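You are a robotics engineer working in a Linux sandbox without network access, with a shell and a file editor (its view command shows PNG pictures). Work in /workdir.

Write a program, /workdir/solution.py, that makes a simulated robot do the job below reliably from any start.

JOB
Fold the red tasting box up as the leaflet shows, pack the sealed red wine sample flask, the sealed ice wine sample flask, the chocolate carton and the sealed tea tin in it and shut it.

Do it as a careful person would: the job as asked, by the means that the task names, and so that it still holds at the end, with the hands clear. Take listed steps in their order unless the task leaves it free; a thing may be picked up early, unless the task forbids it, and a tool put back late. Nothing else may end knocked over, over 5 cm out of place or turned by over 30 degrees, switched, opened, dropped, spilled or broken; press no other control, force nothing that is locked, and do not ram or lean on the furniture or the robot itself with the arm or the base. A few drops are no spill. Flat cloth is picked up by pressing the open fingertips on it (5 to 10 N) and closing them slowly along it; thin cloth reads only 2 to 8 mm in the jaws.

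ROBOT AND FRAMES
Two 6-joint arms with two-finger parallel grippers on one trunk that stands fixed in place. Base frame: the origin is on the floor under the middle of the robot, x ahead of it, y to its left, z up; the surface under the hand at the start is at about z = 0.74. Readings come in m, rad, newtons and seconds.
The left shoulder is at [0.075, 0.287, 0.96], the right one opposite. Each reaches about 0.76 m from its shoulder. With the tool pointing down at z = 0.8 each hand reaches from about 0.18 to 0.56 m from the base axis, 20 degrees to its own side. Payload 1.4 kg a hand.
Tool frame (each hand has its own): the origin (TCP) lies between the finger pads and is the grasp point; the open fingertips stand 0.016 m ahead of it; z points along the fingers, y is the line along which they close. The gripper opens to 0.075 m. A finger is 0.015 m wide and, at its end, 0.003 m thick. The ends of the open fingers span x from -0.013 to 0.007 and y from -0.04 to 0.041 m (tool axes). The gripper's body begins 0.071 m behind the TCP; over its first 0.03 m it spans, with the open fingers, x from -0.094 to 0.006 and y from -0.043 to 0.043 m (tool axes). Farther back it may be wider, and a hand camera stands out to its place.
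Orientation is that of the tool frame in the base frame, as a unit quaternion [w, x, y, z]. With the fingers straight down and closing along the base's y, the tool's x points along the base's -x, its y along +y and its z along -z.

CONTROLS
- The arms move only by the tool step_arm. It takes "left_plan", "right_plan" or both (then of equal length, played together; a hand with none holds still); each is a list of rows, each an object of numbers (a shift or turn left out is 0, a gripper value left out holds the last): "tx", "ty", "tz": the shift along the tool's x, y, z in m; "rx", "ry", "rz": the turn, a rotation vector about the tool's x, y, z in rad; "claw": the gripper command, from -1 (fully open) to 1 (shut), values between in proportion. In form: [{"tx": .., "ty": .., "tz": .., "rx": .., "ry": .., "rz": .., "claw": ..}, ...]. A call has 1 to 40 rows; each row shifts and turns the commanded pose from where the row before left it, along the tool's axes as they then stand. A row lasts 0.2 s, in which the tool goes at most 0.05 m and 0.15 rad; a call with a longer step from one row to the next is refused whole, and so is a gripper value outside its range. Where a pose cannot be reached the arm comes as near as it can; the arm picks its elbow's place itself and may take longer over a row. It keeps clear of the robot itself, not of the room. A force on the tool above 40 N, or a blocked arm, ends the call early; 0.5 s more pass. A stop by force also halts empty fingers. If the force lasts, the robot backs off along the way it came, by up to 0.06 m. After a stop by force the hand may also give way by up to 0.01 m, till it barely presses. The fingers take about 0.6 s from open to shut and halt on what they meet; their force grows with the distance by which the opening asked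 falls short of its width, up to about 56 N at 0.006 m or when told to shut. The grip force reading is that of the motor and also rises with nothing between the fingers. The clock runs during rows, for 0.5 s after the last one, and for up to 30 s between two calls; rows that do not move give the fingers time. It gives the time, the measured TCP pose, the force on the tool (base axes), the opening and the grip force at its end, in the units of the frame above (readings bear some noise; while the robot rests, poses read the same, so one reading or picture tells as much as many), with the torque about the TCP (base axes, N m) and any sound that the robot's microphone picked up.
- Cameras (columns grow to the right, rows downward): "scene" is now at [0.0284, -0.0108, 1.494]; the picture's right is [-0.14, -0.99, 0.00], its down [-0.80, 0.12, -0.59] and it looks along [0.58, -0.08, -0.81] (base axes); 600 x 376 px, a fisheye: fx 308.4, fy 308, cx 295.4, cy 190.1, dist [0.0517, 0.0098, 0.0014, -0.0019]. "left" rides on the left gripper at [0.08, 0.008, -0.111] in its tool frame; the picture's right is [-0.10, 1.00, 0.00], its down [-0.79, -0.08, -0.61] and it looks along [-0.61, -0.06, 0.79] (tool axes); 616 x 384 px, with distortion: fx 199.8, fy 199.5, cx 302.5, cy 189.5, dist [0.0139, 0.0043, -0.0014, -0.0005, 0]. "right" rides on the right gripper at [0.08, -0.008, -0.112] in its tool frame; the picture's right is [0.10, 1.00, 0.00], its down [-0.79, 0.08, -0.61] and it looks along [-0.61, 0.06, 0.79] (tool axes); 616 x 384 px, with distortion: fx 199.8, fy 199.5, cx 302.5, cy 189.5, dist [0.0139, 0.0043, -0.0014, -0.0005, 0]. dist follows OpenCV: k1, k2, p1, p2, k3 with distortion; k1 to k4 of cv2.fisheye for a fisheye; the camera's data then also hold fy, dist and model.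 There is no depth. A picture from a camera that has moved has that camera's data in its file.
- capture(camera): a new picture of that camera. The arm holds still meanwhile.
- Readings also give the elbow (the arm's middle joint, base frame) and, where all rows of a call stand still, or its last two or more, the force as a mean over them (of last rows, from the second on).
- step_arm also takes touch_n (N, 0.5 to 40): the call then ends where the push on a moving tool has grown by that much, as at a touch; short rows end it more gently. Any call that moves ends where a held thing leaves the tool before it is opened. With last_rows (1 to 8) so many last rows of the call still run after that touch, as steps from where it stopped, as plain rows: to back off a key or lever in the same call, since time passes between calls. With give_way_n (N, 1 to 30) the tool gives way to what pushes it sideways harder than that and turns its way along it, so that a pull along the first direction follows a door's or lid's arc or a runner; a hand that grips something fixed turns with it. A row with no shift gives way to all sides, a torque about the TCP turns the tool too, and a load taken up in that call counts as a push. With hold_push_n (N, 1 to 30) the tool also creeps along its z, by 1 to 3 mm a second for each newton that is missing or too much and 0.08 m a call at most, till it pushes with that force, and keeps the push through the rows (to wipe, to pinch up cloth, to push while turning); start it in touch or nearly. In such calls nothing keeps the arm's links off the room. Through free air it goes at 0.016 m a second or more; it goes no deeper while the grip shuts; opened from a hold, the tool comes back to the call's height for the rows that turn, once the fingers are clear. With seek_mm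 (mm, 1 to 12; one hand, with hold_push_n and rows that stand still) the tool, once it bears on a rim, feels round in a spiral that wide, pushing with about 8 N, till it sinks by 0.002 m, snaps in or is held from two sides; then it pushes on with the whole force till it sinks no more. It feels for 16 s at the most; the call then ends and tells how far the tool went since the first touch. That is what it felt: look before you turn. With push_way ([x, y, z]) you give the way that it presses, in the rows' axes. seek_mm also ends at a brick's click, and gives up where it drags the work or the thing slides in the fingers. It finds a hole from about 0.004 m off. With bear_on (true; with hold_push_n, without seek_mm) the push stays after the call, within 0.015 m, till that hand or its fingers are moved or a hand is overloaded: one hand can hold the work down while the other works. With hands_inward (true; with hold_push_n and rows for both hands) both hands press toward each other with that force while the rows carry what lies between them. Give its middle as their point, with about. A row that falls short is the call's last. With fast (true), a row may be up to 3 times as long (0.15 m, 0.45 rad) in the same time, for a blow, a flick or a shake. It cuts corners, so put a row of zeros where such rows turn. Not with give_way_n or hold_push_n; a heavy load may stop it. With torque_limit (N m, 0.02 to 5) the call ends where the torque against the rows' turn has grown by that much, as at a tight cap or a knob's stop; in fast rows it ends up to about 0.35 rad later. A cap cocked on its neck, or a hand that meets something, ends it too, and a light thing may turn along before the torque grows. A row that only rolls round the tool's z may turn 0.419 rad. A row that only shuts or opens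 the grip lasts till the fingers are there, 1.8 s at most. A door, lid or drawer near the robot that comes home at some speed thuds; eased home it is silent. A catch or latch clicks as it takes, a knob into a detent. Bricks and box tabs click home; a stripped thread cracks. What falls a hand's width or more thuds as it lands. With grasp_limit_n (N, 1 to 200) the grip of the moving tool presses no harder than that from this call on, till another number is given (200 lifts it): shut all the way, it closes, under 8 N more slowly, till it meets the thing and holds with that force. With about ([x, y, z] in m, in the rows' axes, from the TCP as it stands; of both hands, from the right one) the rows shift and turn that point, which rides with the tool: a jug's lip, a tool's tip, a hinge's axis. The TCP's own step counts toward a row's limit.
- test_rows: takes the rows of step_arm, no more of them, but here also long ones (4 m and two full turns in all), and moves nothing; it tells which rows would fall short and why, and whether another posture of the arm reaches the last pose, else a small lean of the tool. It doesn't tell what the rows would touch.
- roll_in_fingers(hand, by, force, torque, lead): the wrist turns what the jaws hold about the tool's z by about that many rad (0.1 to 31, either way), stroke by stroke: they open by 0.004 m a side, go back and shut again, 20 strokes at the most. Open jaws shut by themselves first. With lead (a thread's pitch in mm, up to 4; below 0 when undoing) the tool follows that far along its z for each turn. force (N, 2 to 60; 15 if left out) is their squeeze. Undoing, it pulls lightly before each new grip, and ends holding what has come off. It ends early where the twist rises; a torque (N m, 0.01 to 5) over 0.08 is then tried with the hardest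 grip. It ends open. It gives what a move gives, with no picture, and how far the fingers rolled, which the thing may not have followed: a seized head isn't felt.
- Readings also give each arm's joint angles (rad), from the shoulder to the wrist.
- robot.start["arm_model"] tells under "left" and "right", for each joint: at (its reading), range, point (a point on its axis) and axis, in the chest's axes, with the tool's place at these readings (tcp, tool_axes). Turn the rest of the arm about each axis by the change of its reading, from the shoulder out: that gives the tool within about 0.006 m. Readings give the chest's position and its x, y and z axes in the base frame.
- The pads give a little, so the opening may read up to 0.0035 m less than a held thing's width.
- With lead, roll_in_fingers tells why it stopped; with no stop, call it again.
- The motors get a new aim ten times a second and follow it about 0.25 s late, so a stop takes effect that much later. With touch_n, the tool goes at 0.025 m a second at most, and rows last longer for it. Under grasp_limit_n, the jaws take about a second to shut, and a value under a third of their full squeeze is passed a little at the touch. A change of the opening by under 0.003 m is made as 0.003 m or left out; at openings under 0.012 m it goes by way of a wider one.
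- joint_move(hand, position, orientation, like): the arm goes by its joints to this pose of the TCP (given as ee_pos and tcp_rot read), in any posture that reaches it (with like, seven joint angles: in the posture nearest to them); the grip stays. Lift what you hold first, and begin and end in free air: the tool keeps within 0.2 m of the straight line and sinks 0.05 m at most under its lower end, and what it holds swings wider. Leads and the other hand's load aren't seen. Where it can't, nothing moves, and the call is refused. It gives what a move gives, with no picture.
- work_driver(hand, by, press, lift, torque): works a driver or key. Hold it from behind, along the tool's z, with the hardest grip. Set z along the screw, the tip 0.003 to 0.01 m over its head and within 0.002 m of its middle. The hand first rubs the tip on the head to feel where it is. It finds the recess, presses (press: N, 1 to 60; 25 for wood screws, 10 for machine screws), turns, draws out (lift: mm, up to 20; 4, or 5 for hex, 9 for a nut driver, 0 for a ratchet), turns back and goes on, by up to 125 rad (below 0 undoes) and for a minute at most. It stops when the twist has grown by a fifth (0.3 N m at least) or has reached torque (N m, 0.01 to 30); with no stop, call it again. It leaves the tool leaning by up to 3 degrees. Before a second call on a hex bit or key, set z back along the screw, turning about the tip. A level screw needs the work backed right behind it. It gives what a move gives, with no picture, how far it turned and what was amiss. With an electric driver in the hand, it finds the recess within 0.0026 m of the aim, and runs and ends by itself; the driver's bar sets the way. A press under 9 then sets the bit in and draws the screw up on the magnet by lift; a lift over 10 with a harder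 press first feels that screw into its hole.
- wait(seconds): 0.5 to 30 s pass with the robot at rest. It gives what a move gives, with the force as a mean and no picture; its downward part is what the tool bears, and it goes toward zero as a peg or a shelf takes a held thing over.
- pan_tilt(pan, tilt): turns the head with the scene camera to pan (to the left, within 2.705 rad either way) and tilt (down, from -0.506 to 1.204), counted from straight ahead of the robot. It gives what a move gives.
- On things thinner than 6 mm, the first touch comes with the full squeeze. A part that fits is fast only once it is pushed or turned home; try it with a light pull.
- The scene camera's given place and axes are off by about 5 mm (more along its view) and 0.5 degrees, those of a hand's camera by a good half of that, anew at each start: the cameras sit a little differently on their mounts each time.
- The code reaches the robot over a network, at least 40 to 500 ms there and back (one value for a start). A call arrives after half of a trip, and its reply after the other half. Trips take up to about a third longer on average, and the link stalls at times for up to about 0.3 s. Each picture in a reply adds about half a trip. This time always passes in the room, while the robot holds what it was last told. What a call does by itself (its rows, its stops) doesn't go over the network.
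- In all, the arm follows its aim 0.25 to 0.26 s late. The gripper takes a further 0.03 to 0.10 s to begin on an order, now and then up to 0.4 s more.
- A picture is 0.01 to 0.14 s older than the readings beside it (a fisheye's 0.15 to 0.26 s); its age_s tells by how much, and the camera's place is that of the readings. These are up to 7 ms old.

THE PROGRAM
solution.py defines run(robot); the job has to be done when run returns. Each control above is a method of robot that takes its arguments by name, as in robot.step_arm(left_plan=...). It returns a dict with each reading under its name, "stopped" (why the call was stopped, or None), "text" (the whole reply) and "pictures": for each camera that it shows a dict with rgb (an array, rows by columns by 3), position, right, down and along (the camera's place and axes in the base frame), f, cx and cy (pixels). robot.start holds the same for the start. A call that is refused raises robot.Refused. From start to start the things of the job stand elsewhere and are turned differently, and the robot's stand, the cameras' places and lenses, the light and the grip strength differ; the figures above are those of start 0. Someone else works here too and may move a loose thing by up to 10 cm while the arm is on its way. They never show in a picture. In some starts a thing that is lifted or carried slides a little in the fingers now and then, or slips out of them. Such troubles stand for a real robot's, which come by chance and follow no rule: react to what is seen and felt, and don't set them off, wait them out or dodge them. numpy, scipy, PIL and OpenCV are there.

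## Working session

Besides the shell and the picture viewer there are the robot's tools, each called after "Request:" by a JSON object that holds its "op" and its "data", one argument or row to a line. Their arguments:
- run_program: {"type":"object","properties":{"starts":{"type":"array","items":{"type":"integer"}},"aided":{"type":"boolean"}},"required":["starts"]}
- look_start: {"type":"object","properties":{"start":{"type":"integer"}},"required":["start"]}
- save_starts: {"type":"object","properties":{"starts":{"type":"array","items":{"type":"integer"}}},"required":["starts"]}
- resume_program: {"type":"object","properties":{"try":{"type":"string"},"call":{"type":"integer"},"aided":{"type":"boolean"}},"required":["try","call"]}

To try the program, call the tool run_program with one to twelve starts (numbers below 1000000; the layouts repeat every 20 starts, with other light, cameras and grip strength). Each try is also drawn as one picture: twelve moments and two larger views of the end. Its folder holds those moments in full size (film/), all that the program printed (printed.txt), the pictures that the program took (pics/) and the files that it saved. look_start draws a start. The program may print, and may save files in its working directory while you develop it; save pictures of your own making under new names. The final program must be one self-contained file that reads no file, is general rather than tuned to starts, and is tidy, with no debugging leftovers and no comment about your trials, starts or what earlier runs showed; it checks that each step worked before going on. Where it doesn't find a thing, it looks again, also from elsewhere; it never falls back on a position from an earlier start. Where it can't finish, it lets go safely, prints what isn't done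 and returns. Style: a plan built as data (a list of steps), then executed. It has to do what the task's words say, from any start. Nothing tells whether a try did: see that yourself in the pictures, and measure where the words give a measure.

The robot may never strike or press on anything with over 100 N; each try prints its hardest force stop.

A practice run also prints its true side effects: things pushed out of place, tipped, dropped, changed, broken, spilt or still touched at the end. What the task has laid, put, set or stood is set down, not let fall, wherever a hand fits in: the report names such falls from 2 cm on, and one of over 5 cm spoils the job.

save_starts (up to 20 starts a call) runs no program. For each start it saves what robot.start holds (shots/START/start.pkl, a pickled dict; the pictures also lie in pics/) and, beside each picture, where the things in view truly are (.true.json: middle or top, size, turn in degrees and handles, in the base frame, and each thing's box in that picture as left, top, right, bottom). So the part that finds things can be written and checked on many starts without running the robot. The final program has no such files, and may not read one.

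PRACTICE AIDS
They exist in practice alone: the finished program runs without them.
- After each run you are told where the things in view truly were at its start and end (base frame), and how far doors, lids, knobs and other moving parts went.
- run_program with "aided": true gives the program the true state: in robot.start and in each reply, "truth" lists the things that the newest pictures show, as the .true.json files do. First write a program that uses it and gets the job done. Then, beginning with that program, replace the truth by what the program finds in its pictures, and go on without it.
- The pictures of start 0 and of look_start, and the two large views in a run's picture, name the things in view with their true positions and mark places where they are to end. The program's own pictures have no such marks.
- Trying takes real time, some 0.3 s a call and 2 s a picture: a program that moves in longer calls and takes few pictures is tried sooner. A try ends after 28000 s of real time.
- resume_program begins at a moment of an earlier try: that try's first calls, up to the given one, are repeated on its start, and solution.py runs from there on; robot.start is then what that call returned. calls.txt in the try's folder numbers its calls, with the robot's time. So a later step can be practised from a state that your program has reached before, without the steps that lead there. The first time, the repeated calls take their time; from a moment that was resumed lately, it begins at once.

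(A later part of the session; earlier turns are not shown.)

```bash
cd /workdir; cat src/a_math.py src/b_arm.py src/c_box.py
```

```text
"""Fold the red tasting box, pack the four samples in it and shut it.

Lengths are in mm, forces in N and angles in degrees, except for joint angles and rotation vectors (rad).
The box frame has its origin on the table under the middle of the box's floor, u toward the lid, v to the left.
"""
from collections import namedtuple

import cv2
import numpy as np
from scipy.spatial.distance import cdist
from scipy.spatial.transform import Rotation

HANDS = ('left', 'right')
SIGN = {'left': 1, 'right': -1}
OTHER = {'left': 'right', 'right': 'left'}
TABLE = 740.0
U, V, UP = np.eye(3)
MIRROR = np.diag([1.0, -1.0, 1.0])


class Failed(Exception):
    """A step that cannot be done."""


class OutOfReach(Failed):
    """A path that the arms cannot follow."""


def vec(*values):
    return np.array(values, float)


def norm(a):
    return float(np.linalg.norm(a))


def cos(degrees):
    return np.cos(np.radians(degrees))


def sin(degrees):
    return np.sin(np.radians(degrees))


def bearing(x, y):
    return np.degrees(np.arctan2(y, x))


def matrix(rotvec):
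    return cv2.Rodrigues(np.array(rotvec, float))[0]


def rotvec(R):
    return Rotation.from_matrix(R).as_rotvec()


def turn(axis, degrees):
    return matrix(np.radians(degrees) * np.asarray(axis))


def down(yaw=0, pitch=0, roll=0):
    """Tool axes. At zero the fingers point down, with the camera toward the robot; a negative pitch leans the
    hand toward its camera, a negative roll to the camera's left."""
    return turn(UP, yaw) @ turn(V, pitch) @ turn(U, roll) @ np.diag([-1.0, 1.0, -1.0])


def mirrored(hand, a):
    """A point or tool axes, given for the left hand, for this hand."""
    a = np.array(a, float)
    if hand == 'left':
        return a
    return MIRROR @ a @ MIRROR if a.ndim == 2 else MIRROR @ a


# ---------------------------------------------------------------- the arms

JOINTS = [0, 1, 3, 4, 5, 6]
TIP = 16.0
OPEN = 75.0
SHELF_X, SHELF_Z = 168, 865
STIFFNESS = 1000 * vec(75, 70, 75, 12, 11, 10)
# Spread of the errors of an arm: joint zeros, base shift and turn, sag, backlash, camera shift and turn.
ARM_SPREAD = np.repeat([0.02, 0.05, 6, 0.015, 0.003, 0.01, 0.005, 2, 0.004], [3, 3, 3, 3, 2, 2, 2, 3, 3])


def finger_balls():
    balls = []
    for back, radius in ((3, 2), (9, 2.5), (16, 3.2), (24, 4.4), (33, 6), (44, 9), (56, 12.5), (68, 14)):
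        width = 12.5 + 0.85 * back + 1.4 * max(0, back - 50)
        for x in np.linspace(6 - radius, 6 - width + radius, int(width / (1.6 * radius + 1)) + 1):
            balls.append((x, radius, -back, radius))
    return np.array(balls)


FINGER = finger_balls()
PALM = np.array([(x, y, -91, 14) for x in (-6, -31, -57, -82) for y in (-34, -11, 11, 34)]
                + [(-44, 0, -back, 30) for back in (120, 145, 170, 190)] + [(-82, 0, -115, 18)]
                + [(x, 0, -134, 7) for x in range(-10, 80, 12)] + [(88, 0, -135, 20)], float)


def clearance(a, b):
    """The gap between two sets of balls."""
    return (cdist(a[:, :3], b[:, :3]) - a[:, 3:] - b[:, 3]).min()


def shelf_clearance(balls):
    return (np.hypot(*np.maximum(balls[:, [0, 2]] - [SHELF_X, SHELF_Z], 0).T) - balls[:, 3]).min()


class Arm:
    """Kinematics of one arm, up to the point between its fingertips."""

    def __init__(self, model, chest):
        self.zero = np.array(model['at'])[JOINTS]
        self.limits = np.array(model['range'])[JOINTS]
        self.points = 1000 * (np.array(model['point'])[JOINTS] + chest)
        axes = np.array(model['axis'])[JOINTS]
        self.axes = axes / np.linalg.norm(axes, axis=1)[:, None]
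        self.tool = Rotation.from_matrix(np.array(model['tool_axes']).T).as_matrix()
        self.tip = 1000 * (np.array(model['tcp']) + chest) + TIP * self.tool[:, 2]

    def pose(self, q):
        """The tip, the tool axes, and a point on and the direction of each joint's axis."""
        R, shift, points, axes = np.eye(3), np.zeros(3), [], []
        for point, axis, angle in zip(self.points, self.axes, q - self.zero):
            points.append(R @ point + shift)
            axes.append(R @ axis)
            step = matrix(axis * angle)
            shift = shift + R @ (point - step @ point)
            R = R @ step
        return R @ self.tip + shift, R @ self.tool, np.array(points), np.array(axes)

    def jacobian(self, q):
        tip, R, points, axes = self.pose(q)
        return tip, R, np.vstack([np.cross(axes, tip - points).T, axes.T])

    def solve(self, tip, R, q):
        """The joint angles near q for this pose, and by how much they miss it."""
        for _ in range(40):
            at, axes, J = self.jacobian(q)
            miss = np.r_[tip - at, 200 * rotvec(R @ axes.T)]
            if norm(miss) < 0.02:
                break
            J[3:] *= 200
            step = J.T @ np.linalg.solve(J @ J.T + 10 * np.eye(6), miss)
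            q = q + step * min(1, 0.4 / np.abs(step).max())
        return q, norm(miss)

    def posture(self, tip, R):
        """The joint angles for a pose with the elbow up and the wrist not flipped."""
        q = vec(0.6, 0.6, 1.7, 0.7, 1.57, 0)
        q[5] = np.radians(bearing(*(self.pose(q)[1].T @ R[:, 0])[:2])) * np.sign(self.axes[5] @ self.tool[:, 2])
        q = self.solve(tip, R, q)[0]
        q[5] = (q[5] + np.pi) % (2 * np.pi) - np.pi
        return q

    def room(self, q):
        """How far the joints are from their stops."""
        return min((q - self.limits[:, 0]).min(), (self.limits[:, 1] - q).min())

    def error_effects(self, q):
        """The pose as read, and the shift and turn at the tip that each error of ARM_SPREAD brings."""
        tip, R, points, axes = self.pose(q)
        J = np.vstack([np.cross(axes, tip - points).T, axes.T])
        load = np.zeros(6)
        for mass, middle, last in ((1.4, points[1:3].mean(0), 1), (1.0, points[2:4].mean(0), 2),
                                   (0.8, points[4], 3), (0.7, points[5] + 40 * R[:, 2], 5)):
            load[:last + 1] -= 0.0098 * mass * np.cross(axes, middle - points)[:last + 1, 2]
        eye, nil = np.eye(3), np.zeros((3, 3))
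        base = np.block([[eye, np.cross(eye, tip - points[0]).T], [nil, eye]])
        mount = np.block([[R, np.cross(R.T, R @ vec(-80, 0, 127)).T], [nil, R]])
        return tip, R, np.hstack([J, base, (J * load)[:, 1:5], (J * np.tanh(load / 0.05))[:, 3:5], mount])

    def balls(self, q, width):
        """Balls (x, y, z, radius) that fill the fingers, the hand and the arm."""
        tip, R, points, axes = self.pose(q)
        finger = FINGER + [0, width / 2, 0, 0]
        hand = np.vstack([finger, finger * [1, -1, 1, 1], PALM])
        hand[:, :3] = hand[:, :3] @ R.T + tip
        wrist = points[5] - 35.3 * R[:, 2]
        out = (points[4] - wrist) / norm(points[4] - wrist)
        elbow = points[2] + np.cross(points[3] - points[2], axes[2]) * 0.2
        links = [(wrist + out * d, 33) for d in (45, 75)] + [((wrist + points[3]) / 2 + out * 35, 30)]
        links += [(points[3] + axes[3] * d, 36) for d in (-15, 15)] + [(points[2], 55)]
        links += [(elbow + (points[3] - elbow) * t, 34) for t in np.linspace(0.1, 0.9, 7)]
        links += [(points[1] + (points[2] - points[1]) * t, 40) for t in np.linspace(0, 0.8, 6)]
        return np.vstack([hand, [np.r_[middle, radius] for middle, radius in links]])


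# ---------------------------------------------------------------- the box

CARD = 1.6
# A panel of the flat blank: what it hangs on, a point of its crease, the way out from the crease, its outline
# (which begins and ends at that crease) and those sides of the outline where further panels hang on it.
Panel = namedtuple('Panel', 'parent hinge out outline creases')


def blank():
    def both(half):
        return half + [(u, -v) for u, v in half[::-1]]

    panels = {
        'floor': (None, (0, 0), (1, 0), both([(-65, 106), (65, 106)]), (0, 1, 2)),
        'front wall': ('floor', (-65, 0), (-1, 0), both([(-65, 106), (-117, 106)]), (1,)),
        'wall top': ('front wall', (-117, 0), (-1, 0), both([(-117, 104), (-121, 104)]), (1,)),
        'inner wall': ('wall top', (-121, 0), (-1, 0), both([(-121, 103.6), (-171.5, 100.8), (-171.5, 76),
                                                             (-173.5, 75), (-173.5, 41), (-171.5, 40)]), ()),
        'back wall': ('floor', (65, 0), (1, 0), both([(65, 106), (117, 106)]), (1,)),
        'lid': ('back wall', (117, 0), (1, 0), both([(117, 102), (238.2, 102)]), (0, 1, 2)),
        'tuck': ('lid', (238.2, 0), (1, 0), both([(238.2, 98.1), (283.2, 86)]), ())}
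    for side, s in SIGN.items():
        for name, parent, hinge, out, outline, creases in (
                ('side', 'floor', (0, 106), (0, 1), [(-62.5, 106), (-62.5, 157.2), (62.5, 157.2), (62.5, 106)], (0, 2)),
                ('front ear', side + ' side', (-62.5, 130), (-1, 0),
                 [(-62.5, 157.2), (-102, 156.2), (-121.7, 146.3), (-121.7, 108), (-62.5, 108)], ()),
                ('back ear', side + ' side', (62.5, 130), (1, 0),
                 [(62.5, 157.2), (99.8, 156.1), (119.3, 146.1), (119.3, 108), (62.5, 108)], ()),
                ('wing', 'lid', (170, 102), (0, 1),
                 [(120.9, 102), (127.3, 118.2), (142.7, 132.1), (170.2, 147.1), (216.3, 147), (234.1, 102)], ())):
            panels[f'{side} {name}'] = (parent, vec(1, s) * hinge, vec(1, s) * out, vec(1, s) * outline, creases)
    return {name: Panel(parent, vec(*hinge, 0), vec(*out, 0), np.pad(np.array(outline, float), ((0, 0), (0, 1))), creases)
            for name, (parent, hinge, out, outline, creases) in panels.items()}


PANELS = blank()
CREASES = list(PANELS)[1:]


def placed(angles):
    """For each panel, the turn and shift that take it from the flat blank to its place in the box frame."""
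    places = {'floor': (np.eye(3), UP * CARD / 2)}
    for name in CREASES:
        panel = PANELS[name]
        R, shift = places[panel.parent]
        fold = turn(np.cross(panel.out, UP), angles.get(name, 0))
        places[name] = (R @ fold, shift + R @ (panel.hinge - fold @ panel.hinge))
    return places


def lineage(name):
    """The creases between a panel and the floor."""
    return [name] + lineage(PANELS[name].parent) if name in CREASES else []


def bounds(outline):
    """Outward normals and offsets of the sides of an outline's convex hull."""
    hull = cv2.convexHull(outline[:, :2].astype(np.float32))[:, 0].astype(float)
    along = np.roll(hull, -1, 0) - hull
    normals = np.c_[along[:, 1], -along[:, 0]] / np.linalg.norm(along, axis=1)[:, None]
    return normals, (hull * normals).sum(1)


BOUNDS = {name: bounds(panel.outline) for name, panel in PANELS.items()}


def beyond(name, points):
    """How far points, given as on the flat blank, lie outside a panel's outline."""
    normals, offsets = BOUNDS[name]
    return (points[:, :2] @ normals.T - offsets).max(1)


def card_clearance(angles, balls):
    """The gap between the card and some balls."""
    gaps = []
    for name, (R, shift) in placed(angles).items():
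        flat = (balls[:, :3] - shift) @ R
        gaps.append(np.hypot(np.maximum(beyond(name, flat), 0), flat[:, 2]) - balls[:, 3])
    return np.min(gaps)


def rim_samples(spacing=4):
    """Points along the panels' outlines: panel, place, outward direction and whether the card is cut there."""
    samples = []
    for index, panel in enumerate(PANELS.values()):
        ends = np.roll(panel.outline, -1, 0)
        sense = np.sign(np.cross(panel.outline, ends)[:, 2].sum())
        for side, (a, b) in enumerate(zip(panel.outline, ends)):
            count = int(norm(b - a) / spacing - 0.5)
            cut = side not in panel.creases and side < len(ends) - 1
            samples += [(index, a + (b - a) * (k + 1) / (count + 1), sense * np.cross(b - a, UP) / norm(b - a), cut)
                        for k in range(count)]
    return [np.array(column) for column in zip(*samples)]


def face_samples(spacing=14):
    """Points spread over the panels: panel and place."""
    grid = np.mgrid[-175:290:spacing, -154:160:spacing, 0:1].reshape(3, -1).T.astype(float)
    inside = [grid[beyond(name, grid) < 0] for name in PANELS]
    return np.repeat(np.arange(len(inside)), [len(part) for part in inside]), np.vstack(inside)


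RIM_PANEL, RIM, RIM_OUT, RIM_CUT = rim_samples()
FACE_PANEL, FACE = face_samples()
MOVED_BY = np.array([[crease in lineage(name) for crease in CREASES] for name in PANELS])


def first_hit(places, eye, targets):
    """Where rays from the eye first meet the card, in parts of the way to their targets (infinite if never)."""
    first = np.full(len(targets), np.inf)
    for name, (R, shift) in places.items():
        start, rays = (eye - shift) @ R, (targets - eye) @ R
        part = -start[2] / np.where(np.abs(rays[:, 2]) < 1e-9, 1e-9, rays[:, 2])
        hit = (part > 0) & (beyond(name, start + part[:, None] * rays) < 0.5)
        first = np.where(hit, np.minimum(first, part), first)
    return first
```

```bash
cd /workdir; cat src/d_see.py src/d_things.py
```

```text
# ---------------------------------------------------------------- seeing the box

class View:
    """A picture with its camera's place and axes in the box frame."""

    def __init__(self, picture, eye, axes, box):
        self.picture, self.eye, self.axes, self.box = picture, eye, axes, box

    def project(self, points):
        lens, k = self.picture, self.picture['dist']
        x, y, z = np.moveaxis((points - self.eye) @ self.axes, -1, 0)
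        if lens['model'] == 'fisheye':
            r = np.hypot(x, y) + 1e-9
            angle = np.arctan2(r, z)
            scale = angle * np.polyval([k[3], k[2], k[1], k[0], 1], angle ** 2) / r
            x, y = x * scale, y * scale
        else:
            z = np.maximum(z, 0.3 * np.hypot(x, y) + 1e-6)
            a, b = x / z, y / z
            r2 = a * a + b * b
            scale = np.polyval([k[4], k[1], k[0], 1], r2)
            x = a * scale + 2 * k[2] * a * b + k[3] * (r2 + 2 * a * a)
            y = b * scale + k[2] * (r2 + 2 * b * b) + 2 * k[3] * a * b
        return np.stack([lens['f'] * x + lens['cx'], lens['fy'] * y + lens['cy']], -1)

    def shows(self, points, balls):
        """Which points are in the picture, and neither behind the robot's shelf nor behind these balls."""
        height, width = self.picture['rgb'].shape[:2]
        pixels = self.project(points)
        shown = (pixels > 4).all(-1) & (pixels < [width - 5, height - 5]).all(-1)
        rays = points - self.eye
        reach = np.linalg.norm(rays, axis=-1)
        origin, axes = self.box
        to_shelf = vec(SHELF_X + 10, 0, SHELF_Z) - origin - axes @ self.eye
        if to_shelf[0] > 0:
            shown &= rays @ (np.cross(to_shelf, V) @ axes) > 0
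        for middle, radius in zip(balls[:, :3] - self.eye, 1.15 * balls[:, 3] + 2):
            along = rays @ middle / reach
            shown &= (middle @ middle - along ** 2 > radius ** 2) | (along < 0) | (middle @ middle < 45 ** 2)
        return shown


def sample(image, pixels):
    flat = np.clip(pixels, -10, 2000).astype(np.float32)
    return cv2.remap(image, flat[..., 0], flat[..., 1], cv2.INTER_LINEAR, borderMode=cv2.BORDER_REPLICATE)


def redness(rgb):
    """Grows with the share of red card in a pixel; wood, cut edges and the robot give next to none."""
    return np.maximum(rgb[..., 0] - 1.3 * rgb[..., 1], 0)


def is_card(rgb):
    red, green, blue = np.moveaxis(rgb, -1, 0)
    return (green < 0.56 * red) & (green - blue < 0.3 * (red - blue)) & (red > 35)


def find_edges(rgb, pixels, normals, against_card, radius):
    """Look along the normals for the end of the red card, or for its cut edge where more card lies behind it.
    Gives where one was found and how far out."""
    steps = np.arange(-radius - 2.5, radius + 2.6, 0.5)
    colours = sample(rgb, pixels[:, None] + steps[:, None] * normals[:, None])
    red, card = redness(colours), is_card(colours)
    inner, outer = card[:, :-10], card[:, 10:]
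    fall = red[:, 4:-6] - red[:, 6:-4]
    dip = np.minimum(red[:, 1:-9], red[:, 9:-1]) - red[:, 5:-5]
    strength = np.maximum(np.where(against_card[:, None], dip, fall), 0)
    score = strength * (inner & (outer == against_card[:, None])) / (red[:, :-10] + 20)
    rows, best = np.arange(len(pixels)), score.argmax(1)
    near = np.clip(best[:, None] + np.arange(-3, 4), 0, score.shape[1] - 1)
    weights = strength[rows[:, None], near] + 1e-6
    return score[rows, best] > 0.12, (steps[5:-5][near] * weights).sum(1) / weights.sum(1)


class Belief:
    """A Kalman filter over the errors of arms and cameras, the box's place and the angles of its creases."""

    ERRORS = {'left': slice(0, 24), 'right': slice(24, 48), 'scene': slice(48, 54)}
    JITTER, PLACE, ANGLES = slice(54, 60), slice(60, 63), slice(63, None)

    def __init__(self, arms):
        self.arms = arms
        spread = np.r_[ARM_SPREAD, ARM_SPREAD, [6] * 3, [0.01] * 3, np.ones(9), [0.3] * len(CREASES)]
        self.x, self.P = np.zeros(len(spread)), np.diag(spread ** 2)

    def assume(self, part, value, spread):
        """Start anew on a part of the state."""
        index = np.atleast_1d(np.arange(len(self.x))[part])
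        self.x[index] = value
        self.P[index, :] = self.P[:, index] = 0
        self.P[index, index] = np.square(spread)

    def expect(self, crease, angle, spread=5):
        self.assume(self.ANGLES.start + CREASES.index(crease), angle, spread)

    def loosen(self, shift):
        """The box may have slid by about this much."""
        self.assume(self.PLACE, self.x[self.PLACE].copy(), [shift, shift, shift / 2])

    @property
    def angles(self):
        return dict(zip(CREASES, self.x[self.ANGLES]))

    @property
    def box(self):
        """Origin and axes of the box frame."""
        x, y, yaw = self.x[self.PLACE]
        return vec(x, y, TABLE), turn(UP, yaw)

    def error(self, hand, q):
        """The pose as read, and the shift and turn from there to the true one."""
        tip, R, effects = self.arms[hand].error_effects(q)
        twist = effects[:, :18] @ self.x[self.ERRORS[hand]][:18]
        return tip, R, twist[:3], matrix(twist[3:])

    def tool(self, hand, q):
        """The true tip and tool axes."""
        tip, R, shift, twist = self.error(hand, q)
        return tip + shift, twist @ R

    def balls(self, hand, q, width):
        tip, _, shift, twist = self.error(hand, q)
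        balls = self.arms[hand].balls(q, width)
        balls[:, :3] = (balls[:, :3] - tip) @ twist.T + tip + shift
        return balls

    def joints(self, hand, tip, R, q):
        """The joint readings near q at which the tool truly has this pose, and by how much they miss it."""
        for _ in range(2):
            shift, twist = self.error(hand, q)[2:]
            q, miss = self.arms[hand].solve(tip - shift, twist.T @ R, q)
        return q, miss

    def in_box(self, points):
        """Points or balls of the base frame, in the box frame."""
        origin, axes = self.box
        points = np.array(points, float)
        points[..., :3] = (points[..., :3] - origin) @ axes
        return points

    def view(self, shot):
        """The shot as a View, and how its camera shifts and turns in the box frame with the state."""
        picture, camera = shot.picture, shot.camera
        eye = 1000 * np.array(picture['position'])
        pivot, _, effects = self.arms[camera].error_effects(shot.q[camera]) if camera in HANDS else (eye, 0, np.eye(6))
        H = np.zeros((6, len(self.x)))
        H[:, self.ERRORS[camera]], H[:, self.JITTER] = effects, np.eye(6)
        twist = H @ self.x
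        lever = matrix(twist[3:]) @ (eye - pivot)
        origin, axes = self.box
        eye = pivot + twist[:3] + lever - origin
        H[:3] += np.cross(H[3:].T, lever).T
        H[:, self.PLACE] = -np.c_[np.eye(6)[:, :2], np.radians(np.r_[np.cross(UP, eye), UP])]
        camera_axes = np.array([picture[k] for k in ('right', 'down', 'along')]).T
        view = View(picture, eye @ axes, axes.T @ matrix(twist[3:]) @ camera_axes, self.box)
        return view, np.vstack([axes.T @ H[:3], axes.T @ H[3:]])

    def match(self, shot, radius):
        """Compare the rims that should show with the picture. Gives their panels, which were found, how many
        pixels off, and how they move in the picture with the state."""
        view, H = self.view(shot)
        places = placed(self.angles)
        turns, shifts = (np.array(column)[RIM_PANEL] for column in zip(*places.values()))
        points, out = np.einsum('nij,nj->ni', turns, RIM) + shifts, np.einsum('nij,nj->ni', turns, RIM_OUT)
        face, reach = turns[:, :, 2], np.linalg.norm(points - view.eye, axis=1)
        rays = (points - view.eye) / reach[:, None]
        facing = (rays * face).sum(1)
        across = np.cross(np.cross(face, out), rays) * np.sign(facing)[:, None]
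        across /= np.linalg.norm(across, axis=1)[:, None] + 1e-9
        pixel = (reach / view.picture['f'])[:, None]
        behind = [np.isfinite(first_hit(places, view.eye, points + across * (1 + n * pixel))) for n in (2, 5)]
        edge_shows = RIM_CUT & (-(rays * out).sum(1) * CARD > 0.4 * pixel[:, 0])
        use = (first_hit(places, view.eye, points) > 1 - 2 / reach) & (np.abs(facing) * 45 > 4 * pixel[:, 0])
        use &= (behind[0] == behind[1]) & (~behind[0] | (edge_shows & (points[:, 2] > 8)))
        use[use] = view.shows(points[use], self.in_box(shot.balls(self)))
        if not use.any():
            return RIM_PANEL[use], use[use], np.zeros(0), np.zeros((0, len(self.x)))
        points = (points - face * (np.sign(facing) * ~behind[0] * CARD / 2)[:, None])[use]
        pixels = view.project(points)
        slopes = np.stack([view.project(points + 0.1 * axis) - pixels for axis in np.eye(3)], -1) / 0.1
        normals = np.einsum('nij,nj->ni', slopes, np.cross(face, out)[use]) @ [[0, 1], [-1, 0]]
        normals *= (np.sign(np.einsum('ni,nij,nj->n', normals, slopes, across[use]))
                    / np.linalg.norm(normals, axis=1))[:, None]
        found, off = find_edges(shot.rgb, pixels, normals, behind[0][use], radius)
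        gain = np.einsum('ni,nij->nj', normals, slopes)
        J = -np.c_[gain, np.cross(points - view.eye, gain)] @ H
        for k, name in enumerate(CREASES):
            R, shift = places[name]
            swing = np.cross(R @ np.cross(PANELS[name].out, UP), points - R @ PANELS[name].hinge - shift)
            J[:, self.ANGLES.start + k] = np.radians((gain * swing).sum(1)) * MOVED_BY[RIM_PANEL[use], k]
        return RIM_PANEL[use], found, off, J

    def fit(self, shot, radius, guess):
        """Correct the state by a shot. Gives, for each panel, how many rim points should show and how many do."""
        self.assume(self.JITTER, 0, [0.5] * 3 + [0.003 if shot.camera in HANDS else 0.0005] * 3)
        before, prior, self.x = self.x, np.linalg.inv(self.P), guess
        while True:
            panels, found, off, J = self.match(shot, round(radius))
            step = np.zeros(len(before))
            for scale in (radius / 2, radius / 4, radius / 6, radius / 6):
                weighted = J.T * (found / (1 + ((off - J @ step) / scale) ** 2))
                information = prior + weighted @ J
                step = np.linalg.solve(information, weighted @ off + prior @ (before - self.x))
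            self.x = self.x + step
            if radius <= 3:
                break
            radius *= 0.65
        P = np.linalg.inv(information)
        self.P = (P + P.T) / 2
        agree = found & (np.abs(off - J @ step) < 1.3)
        return {name: (int((panels == k).sum()), int(agree[panels == k].sum())) for k, name in enumerate(PANELS)}

    def update(self, shot, radius, tries=8):
        """Fit a shot, from several first guesses if need be. A poor fit changes nothing and gives None."""
        x, P, best = self.x, self.P, (0, None)
        for guess in [x, *np.random.default_rng(0).multivariate_normal(x, P, tries - 1)]:
            self.x, self.P = x.copy(), P.copy()
            counts = self.fit(shot, radius, guess)
            expected, seen = np.sum(list(counts.values()), 0)
            if seen / (expected + 10) > best[0]:
                best = (seen / (expected + 10), counts, self.x, self.P)
            if best[0] > 0.85:
                break
        counts, self.x, self.P = best[1:] if best[0] > 0.55 else (None, x, P)
        return counts

    def search(self, shot, span, turns):
        """Move the box to where it covers the most red and the least else, within span and over these turns."""
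        view, cell = self.view(shot)[0], 4
        half = 420 // cell
        ticks = cell * np.arange(-half - span // cell, half + span // cell + 1)
        ground = np.stack(np.meshgrid(ticks, ticks, [0.0], indexing='ij'), -1)[:, :, 0]
        red = np.where(is_card(sample(shot.rgb, view.project(ground))), 1, -1)
        red = cv2.blur((red * view.shows(ground, self.in_box(shot.balls(self)))).astype(np.float32), (3, 3))
        axes, shifts = (np.array(column)[FACE_PANEL] for column in zip(*placed(self.angles).values()))
        best = (-np.inf,)
        for yaw in turns:
            rays = (np.einsum('nij,nj->ni', axes, FACE) + shifts) @ turn(UP, yaw).T - view.eye
            cells = np.round((view.eye - rays * view.eye[2] / rays[:, 2:])[:, :2] / cell).astype(int) + half
            shape = np.zeros((2 * half + 1,) * 2, np.float32)
            shape[tuple(np.clip(cells, 0, 2 * half).T)] = 1
            _, score, _, (column, row) = cv2.minMaxLoc(cv2.matchTemplate(red, shape / shape.sum(), cv2.TM_CCORR))
            best = max(best, (score, row - span // cell, column - span // cell, yaw))
        self.x[self.PLACE] += self.box[1] @ vec(best[1] * cell, best[2] * cell, best[3])
        self.loosen(10)


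class Shot:
    """A picture with the joint readings and grip widths of its moment."""

    def __init__(self, camera, picture, q, widths):
        self.camera, self.picture, self.q, self.widths = camera, picture, q, widths
        self.rgb = picture['rgb'].astype(np.float32)

    def balls(self, belief):
        return np.vstack([belief.balls(hand, self.q[hand], self.widths[hand]) for hand in HANDS])


# ---------------------------------------------------------------- seeing the samples

# A sample: the hand that takes it; its body's length, width, height and corner radius; whether it is a flask, with
# a label and a cap; how its body, the ground round it and its label rank in some tints; and its berth in the box
# (u and v of its middle, and which way it lies).
Item = namedtuple('Item', 'hand length width height corner flask looks berth')
ITEMS = {'red wine flask': Item('left', 73, 40, 21, 4, True, {'light': (0, 0.9, 1), 'warm': (0, 1, 0)}, (3, 65, 0)),
         'ice wine flask': Item('left', 73, 40, 21, 4, True, {'blue': (0, 0.6, 1)}, (3, 16, 0)),
         'chocolate carton': Item('right', 85, 45, 20, 1, False, {'light': (0, 1), 'warm': (0, 1)}, (-19, -51, 90)),
         'tea tin': Item('right', 50, 50, 22, 25, False, {'green': (1, 0)}, (33, -44, 0))}
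CAP = 23


def ramp(value, low, high):
    return np.clip((value - low) / (high - low), 0, 1).astype(np.float32)


def tints(rgb):
    """Measures of colour, scaled so that a difference of one means next to nothing."""
    red, green, blue = np.moveaxis(rgb, -1, 0) + 12
    return {'light': np.log(red) / 0.2, 'warm': np.log(np.clip(red - blue, 25, 120) + 20) / 0.2,
            'blue': np.log(np.clip(blue / green, 0.35, 0.9)) / 0.1, 'green': np.log(np.clip(green / red, 0.85, 1.2)) / 0.07}


def outside(item, points):
    """How far points, given along and across a sample, lie outside its body."""
    over = np.abs(points[..., :2]) - vec(item.length, item.width) / 2 + item.corner
    return np.linalg.norm(np.maximum(over, 0), axis=-1) + np.minimum(over.max(-1), 0) - item.corner


def square(half, cell):
    """A level grid of points round the origin."""
    ticks = cell * np.arange(-(half // cell), half // cell + 1)
    return np.stack(np.meshgrid(ticks, ticks, [0.0], indexing='ij'), -1)[:, :, 0]


def seen_at(belief, shot, points):
    """The colours that a shot has at points of the base frame, and which of these it shows."""
    view, points = belief.view(shot)[0], belief.in_box(points)
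    return sample(shot.rgb, view.project(points)), view.shows(points, belief.in_box(shot.balls(belief)))


def away_from(outline, points):
    """How far points lie outside a convex outline that is given by its bounds."""
    normals, offsets = outline
    return (points[..., :2] @ normals.T - offsets).max(-1)


def survey_table(belief, shot):
    """The bounds of the table's top, and of what the leaflet takes up or hides of it."""
    def largest_patch(mask, least):
        mask = cv2.morphologyEx((mask & shown).astype(np.uint8), cv2.MORPH_OPEN, np.ones((least, least)))
        _, labels, stats, _ = cv2.connectedComponentsWithStats(mask)
        areas = np.r_[0, stats[1:, cv2.CC_STAT_AREA]]
        if areas.max() < 600:
            raise Failed('the table and the leaflet are not to be made out')
        return bounds(points[labels == areas.argmax()])

    points = vec(550, -100, TABLE) + square(600, 4)
    rgb, shown = seen_at(belief, shot, points)
    card = is_card(rgb)
    wood = np.median(rgb[shown & ~card & (np.abs(belief.in_box(points) - 50 * U) < 230).all(-1)], 0)
    red, green, blue = np.moveaxis(rgb, -1, 0) + 1
    pale = blue / red > min(wood[2] / wood[0] + 0.25, 0.85)
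    top = card | ((red > 0.75 * wood[0]) & (red - blue > 0.5 * (wood[0] - wood[2])))
    return largest_patch(top, 9), largest_patch(pale & (green > 0.75 * wood[1]) & (points[..., 0] > 500), 2)


def match_item(belief, shot, item, top, span, cell, yaws):
    """The score, x, y and yaw of the best match for a sample, within span of a point at the height of its top."""
    points = top + square(span + 66, cell)
    rgb, shown = seen_at(belief, shot, points)
    shown = (shown & (away_from(belief.leaflet, points) > 10) & (away_from(belief.table, points) < 45)).astype(np.float32)
    maps = tints(rgb)
    origin, axes = belief.box
    eye, patch, best = origin + axes @ belief.view(shot)[0].eye - top, square(66, cell), (0, *top[:2], 0)
    for yaw in yaws:
        R = turn(UP, yaw)
        body = np.min([outside(item, (patch + (patch - eye) * depth / eye[2]) @ R)
                       for depth in np.linspace(2 * item.flask, item.height - 2 * item.flask, 3)], 0)
        inside = ramp(body, cell / 2, -cell / 2)
        label = ramp((np.abs(patch @ R)[..., :2] - [22.5, 15.5]).max(-1), cell / 2, -cell / 2) * item.flask
        parts = [inside - label, ramp(body, 9, 7) - inside] + [label] * item.flask

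        def sums(image):
            return np.array([cv2.matchTemplate(image * shown, part / part.sum(), cv2.TM_CCORR) for part in parts])

        visible, score = np.maximum(sums(1), 0.05), 0
        for tint, ranks in item.looks.items():
            means, squares = sums(maps[tint]) / visible, sums(maps[tint] ** 2) / visible
            spread = np.sqrt(np.maximum(squares.mean(0) - means.mean(0) ** 2, 0) + 1)
            score = score + np.tensordot((ranks - np.mean(ranks)) / np.std(ranks), means, 1) / spread
        _, score, _, (column, row) = cv2.minMaxLoc(score * ramp(visible.min(0), 0.3, 0.6) / len(parts) / len(item.looks))
        best = max(best, (score, *(top[:2] + cell * (vec(row, column) - span // cell)), yaw))
    return best


def cap_evidence(belief, shot, item, spot, lift):
    """Above 0 if a flask's cap seems to be at the end that its yaw points to, since that differs more from its flanks."""
    patch = np.mgrid[44:58:2, -5:6:2, 0:1].reshape(3, -1).T
    contrast = []
    for yaw in (spot[2], spot[2] + 180):
        points = (patch + V * vec(0, 16, -16)[:, None, None]) @ turn(UP, yaw).T
        middle, *flanks = np.log(seen_at(belief, shot, points + vec(*spot[:2], TABLE + lift + item.height / 2))[0] + 10)
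        contrast.append(np.min([np.abs(middle - flank).mean() + 3 * (middle - flank).std(-1).mean() for flank in flanks]))
    return contrast[0] - contrast[1]


def find_item(belief, shot, item, near, span, lift=0):
    """The x, y and yaw of a sample's body and how sure that is, if the shot shows it within span of a place."""
    top = vec(*near[:2], TABLE + lift + item.height)
    is_round = item.length == item.width
    _, *top[:2], yaw = match_item(belief, shot, item, top, span, 3, [0] if is_round else range(0, 180, 12))
    score, *spot = match_item(belief, shot, item, top, 9, 1, [0] if is_round else yaw + np.arange(-12, 13, 1.5))
    return vec(*spot), score
```

```bash
cd /workdir; cat src/e_rig.py src/f_steps.py
```

```text
# ---------------------------------------------------------------- moving

# Where the fingertips are to be in the base frame, the grip's width (None: as it is), and the force and torque
# with which they are to press there.
Aim = namedtuple('Aim', 'tip R width wrench')
NO_PUSH = np.zeros(6)


def blend(a, b, part):
    return Aim(a.tip + (b.tip - a.tip) * part, a.R @ matrix(rotvec(a.R.T @ b.R) * part),
               a.width + (b.width - a.width) * part, a.wrench + (b.wrench - a.wrench) * part)


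class Rig:
    """The robot, with what is known of its errors and of the box."""

    def __init__(self, robot):
        self.robot, self.reply = robot, robot.start
        self.arms = {h: Arm(robot.start['arm_model'][h], np.array(robot.start['chest position'])) for h in HANDS}
        self.belief = Belief(self.arms)
        self.bias = {h: np.zeros(6) for h in HANDS}
        self.command = {h: self.read(h) for h in HANDS}
        self.aim = {h: Aim(*self.tool(h), self.width(h), NO_PUSH) for h in HANDS}

    def call(self, control, **arguments):
        reply = getattr(self.robot, control)(**arguments)
        if 'left_ee_pos' in reply:
            self.reply = reply
        return reply

    def read(self, hand):
        w, x, y, z = self.reply[hand + '_tcp_rot']
        R = Rotation.from_quat([x, y, z, w]).as_matrix()
        return 1000 * np.array(self.reply[hand + '_ee_pos']) + TIP * R[:, 2], R

    def q(self, hand):
        return self.arms[hand].solve(*self.read(hand), np.array(self.reply[hand + '_joint angles'])[JOINTS])[0]

    def width(self, hand):
        return 1000 * self.reply[hand + '_gripper_width']

    def tool(self, hand):
        return self.belief.tool(hand, self.q(hand))

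    def at(self, hand, point=(0, 0, 0)):
        """Where a point of the tool, given from the tip, truly is in the box frame."""
        tip, R = self.tool(hand)
        return self.belief.in_box(tip + R @ point)

    def pose(self, place, R, width=None, point=(0, 0, 0), force=(0, 0, 0)):
        """The Aim that puts a point of the tool at a place and presses there, all given in the box frame."""
        origin, axes = self.belief.box
        lever, force = axes @ R @ point, axes @ force
        return Aim(origin + axes @ place - lever, axes @ R, width, np.r_[force, np.cross(lever, force)])

    def route(self, paths, step, swing):
        """Cut the hands' paths into rows. Gives each hand's aims and commands, row by row."""
        aims, q = dict(self.aim), {h: self.q(h) for h in HANDS}
        balls = {h: self.belief.balls(h, q[h], aims[h].width) for h in HANDS}
        least_gap = min(3, clearance(*balls.values()) - 3)
        rows = {h: [] for h in paths}
        for k in range(max(map(len, paths.values()))):
            goals = {h: path[min(k, len(path) - 1)] for h, path in paths.items()}
            goals = {h: g._replace(width=aims[h].width) if g.width is None else g for h, g in goals.items()}
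            count = int(np.ceil(max(max(norm(g.tip - aims[h].tip) / step, norm(rotvec(aims[h].R.T @ g.R)) / swing,
                                        norm((g.wrench - aims[h].wrench)[:3]) / 2.5, 1) for h, g in goals.items())))
            for i in range(count):
                for h, goal in goals.items():
                    aim, arm = blend(aims[h], goal, (i + 1) / count), self.arms[h]
                    q[h], miss = self.belief.joints(h, aim.tip, aim.R, q[h])
                    command = q[h] + self.bias[h] + arm.jacobian(q[h])[2].T @ aim.wrench / STIFFNESS
                    balls[h] = self.belief.balls(h, q[h], aim.width)
                    if miss > 1 or arm.room(command) < 0.012 or shelf_clearance(balls[h]) < 3:
                        raise OutOfReach(f'the {h} hand cannot reach {self.belief.in_box(aim.tip).round()}')
                    rows[h].append((aim, arm.pose(command)[:2]))
                if clearance(*balls.values()) < least_gap:
                    raise OutOfReach('the hands would meet')
            aims.update(goals)
        return rows

    def go(self, paths, step=30, swing=0.11, **options):
        """Take each hand through its list of aims, both in step, by at most step (mm) and swing (rad) a row."""
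        rows = self.route(paths, step, swing)
        while any(rows.values()):
            plans, command = {h + '_plan': [] for h in rows}, dict(self.command)
            for h in rows:
                for aim, (tip, R) in rows[h][:40]:
                    last_tip, last_R = command[h]
                    shift = (tip - last_tip - TIP * (R - last_R)[:, 2]) @ last_R / 1000
                    values = [*shift, *rotvec(last_R.T @ R), np.clip(1 - 2 * aim.width / OPEN, -1, 1)]
                    plans[h + '_plan'].append(dict(zip(('tx', 'ty', 'tz', 'rx', 'ry', 'rz', 'claw'), map(float, values))))
                    command[h] = tip, R
            reply = self.call('step_arm', **plans, **options)
            self.command = command
            for h in rows:
                self.aim[h], rows[h] = rows[h][:40][-1][0], rows[h][40:]
            if reply['stopped'] or 'out of reach' in reply['text']:
                for h in HANDS if reply['stopped'] else rows:
                    self.command[h], self.aim[h] = self.read(h), Aim(*self.tool(h), self.aim[h].width, NO_PUSH)
                raise Failed(f"a move was cut short ({reply['stopped'] or 'out of reach'})")

    def settle(self, *hands, within=1.5, tries=2):
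        """Work off what sag and friction leave between free hands and their aims."""
        for _ in range(tries):
            off = [h for h in hands if norm(self.tool(h)[0] - self.aim[h].tip) > within]
            if not off:
                return
            for h in off:
                q = self.q(h)
                wanted = self.belief.joints(h, self.aim[h].tip, self.aim[h].R, q)[0]
                self.bias[h] = np.clip(self.bias[h] + 0.8 * (wanted - q), -0.04, 0.04)
            self.go({h: [self.aim[h]] for h in off})

    def wait(self, seconds):
        self.call('wait', seconds=seconds)

    def shoot(self, camera):
        picture = self.call('capture', camera=camera)['pictures'][camera]
        return Shot(camera, picture, {h: self.q(h) for h in HANDS}, {h: self.width(h) for h in HANDS})

    def learn(self, shot, radius=8):
        """Update the belief by a shot; the aims follow, so that the hands stay where they are."""
        q = {h: self.belief.joints(h, aim.tip, aim.R, self.q(h))[0] for h, aim in self.aim.items()}
        counts = self.belief.update(shot, radius)
        self.aim = {h: Aim(*self.belief.tool(h, q[h]), aim.width, aim.wrench) for h, aim in self.aim.items()}
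        return counts

    def look(self, camera, radius=8):
        return self.learn(self.shoot(camera), radius)

    def posture(self, hand, aim):
        """The joint readings for an aim, the arm's balls there, and how freely it gets there (below 0: not at all)."""
        q, miss = self.belief.joints(hand, aim.tip, aim.R, self.arms[hand].posture(aim.tip, aim.R))
        balls = self.belief.balls(hand, q, aim.width or 0)
        return q, balls, -miss if miss > 1 else min(300 * (self.arms[hand].room(q) - 0.05), 2 * shelf_clearance(balls) - 8)

    def lifted(self, hand, aim, height):
        """An aim without its push and at least this high over the table, leaning if only that gets it there."""
        aim = aim._replace(tip=vec(*aim.tip[:2], max(aim.tip[2], TABLE + height)), wrench=NO_PUSH)
        axis = np.cross(aim.tip - self.arms[hand].points[0], UP)
        leaning = (aim._replace(R=turn(axis / norm(axis), lean) @ aim.R) for lean in range(0, 31, 5))
        return next((a for a in leaning if self.posture(hand, a)[2] > 0), aim)

    def over(self, hand, goal, height, start=None):
        """A path up to this height, across as the joints take it, and down to the goal."""
        ends = [self.lifted(hand, aim, height) for aim in (start or self.aim[hand], goal)]
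        a, b = (self.posture(hand, aim)[0] for aim in ends)
        between = [Aim(*self.belief.tool(hand, a + (b - a) * part), goal.width, NO_PUSH) for part in (1 / 3, 2 / 3)]
        return [ends[0], *(self.lifted(hand, aim, height - 10) for aim in between), ends[1], goal]

    def travel(self, goals, height=85):
        """Take the hands over the work to their goals: together, one after the other, or by way of their rests."""
        paths = {h: self.over(h, goal, height) for h, goal in goals.items()}
        choices = [paths] + [{h: path if h == first else path[:1] * 3 + path for h, path in paths.items()} for first in goals]
        away = {h: self.over(h, rest(h), height) for h in goals}
        back = {h: self.over(h, goal, height, rest(h))[1:] for h, goal in goals.items()}
        for last in goals:
            choices.append({h: away[h] + away[h][-1:] * 3 + back[h] if h == last else path[:1] * 4 + path
                            for h, path in paths.items()})
        for choice in choices:
            try:
                return self.go(choice, step=40, swing=0.135)
            except OutOfReach as error:
                reason = error
        raise reason


def rest(hand):
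    """Where a hand waits, out of the other one's way and out of the head camera's view of the box."""
    return Aim(vec(300, 430 * SIGN[hand], 930), down(-30 * SIGN[hand], -10), None, NO_PUSH)


# ---------------------------------------------------------------- getting ready

# Poses of the left hand (ahead of the box, to its side, height, yaw, pitch, roll) from which it looks at the blank.
LOOKOUTS = [(20, 170, 130, -45, -15, 0), (-30, 130, 70, 20, -25, 0), (90, 130, 60, -10, -5, -25),
            (30, 170, 60, -10, -15, 15), (20, 110, 60, -60, -35, 0), (-40, 140, 60, -90, -5, 20),
            (20, 140, 60, -100, -10, -12), (40, 140, 70, -135, -10, 15), (0, 150, 90, -60, -15, 0)]


def park(rig, *hands, height=130):
    rig.travel({h: rest(h) for h in hands or HANDS}, height)


def calibrate(rig):
    """Find the blank, and learn from its outline where the hands truly are."""
    park(rig)
    rig.call('pan_tilt', pan=0, tilt=1.05)
    rig.wait(0.5)
    belief, shot = rig.belief, rig.shoot('scene')
    belief.assume(belief.PLACE, (400, 0, 0), 10)
    belief.search(shot, 240, range(-180, 180, 3))
    if not belief.update(shot, 8):
        raise Failed('the flat box is not to be seen')
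    origin = np.clip(belief.box[0], (350, -70, TABLE), (400, 70, TABLE))
    for *place, yaw, pitch, roll in LOOKOUTS:
        try:
            rig.go({h: [Aim(origin + mirrored(h, place), mirrored(h, down(yaw, pitch, roll)), 0, NO_PUSH)] * 3
                    for h in HANDS}, swing=0.13)
        except OutOfReach as e:
            rig.say(e)
            continue
        for h in HANDS:
            rig.look(h, 28)
```

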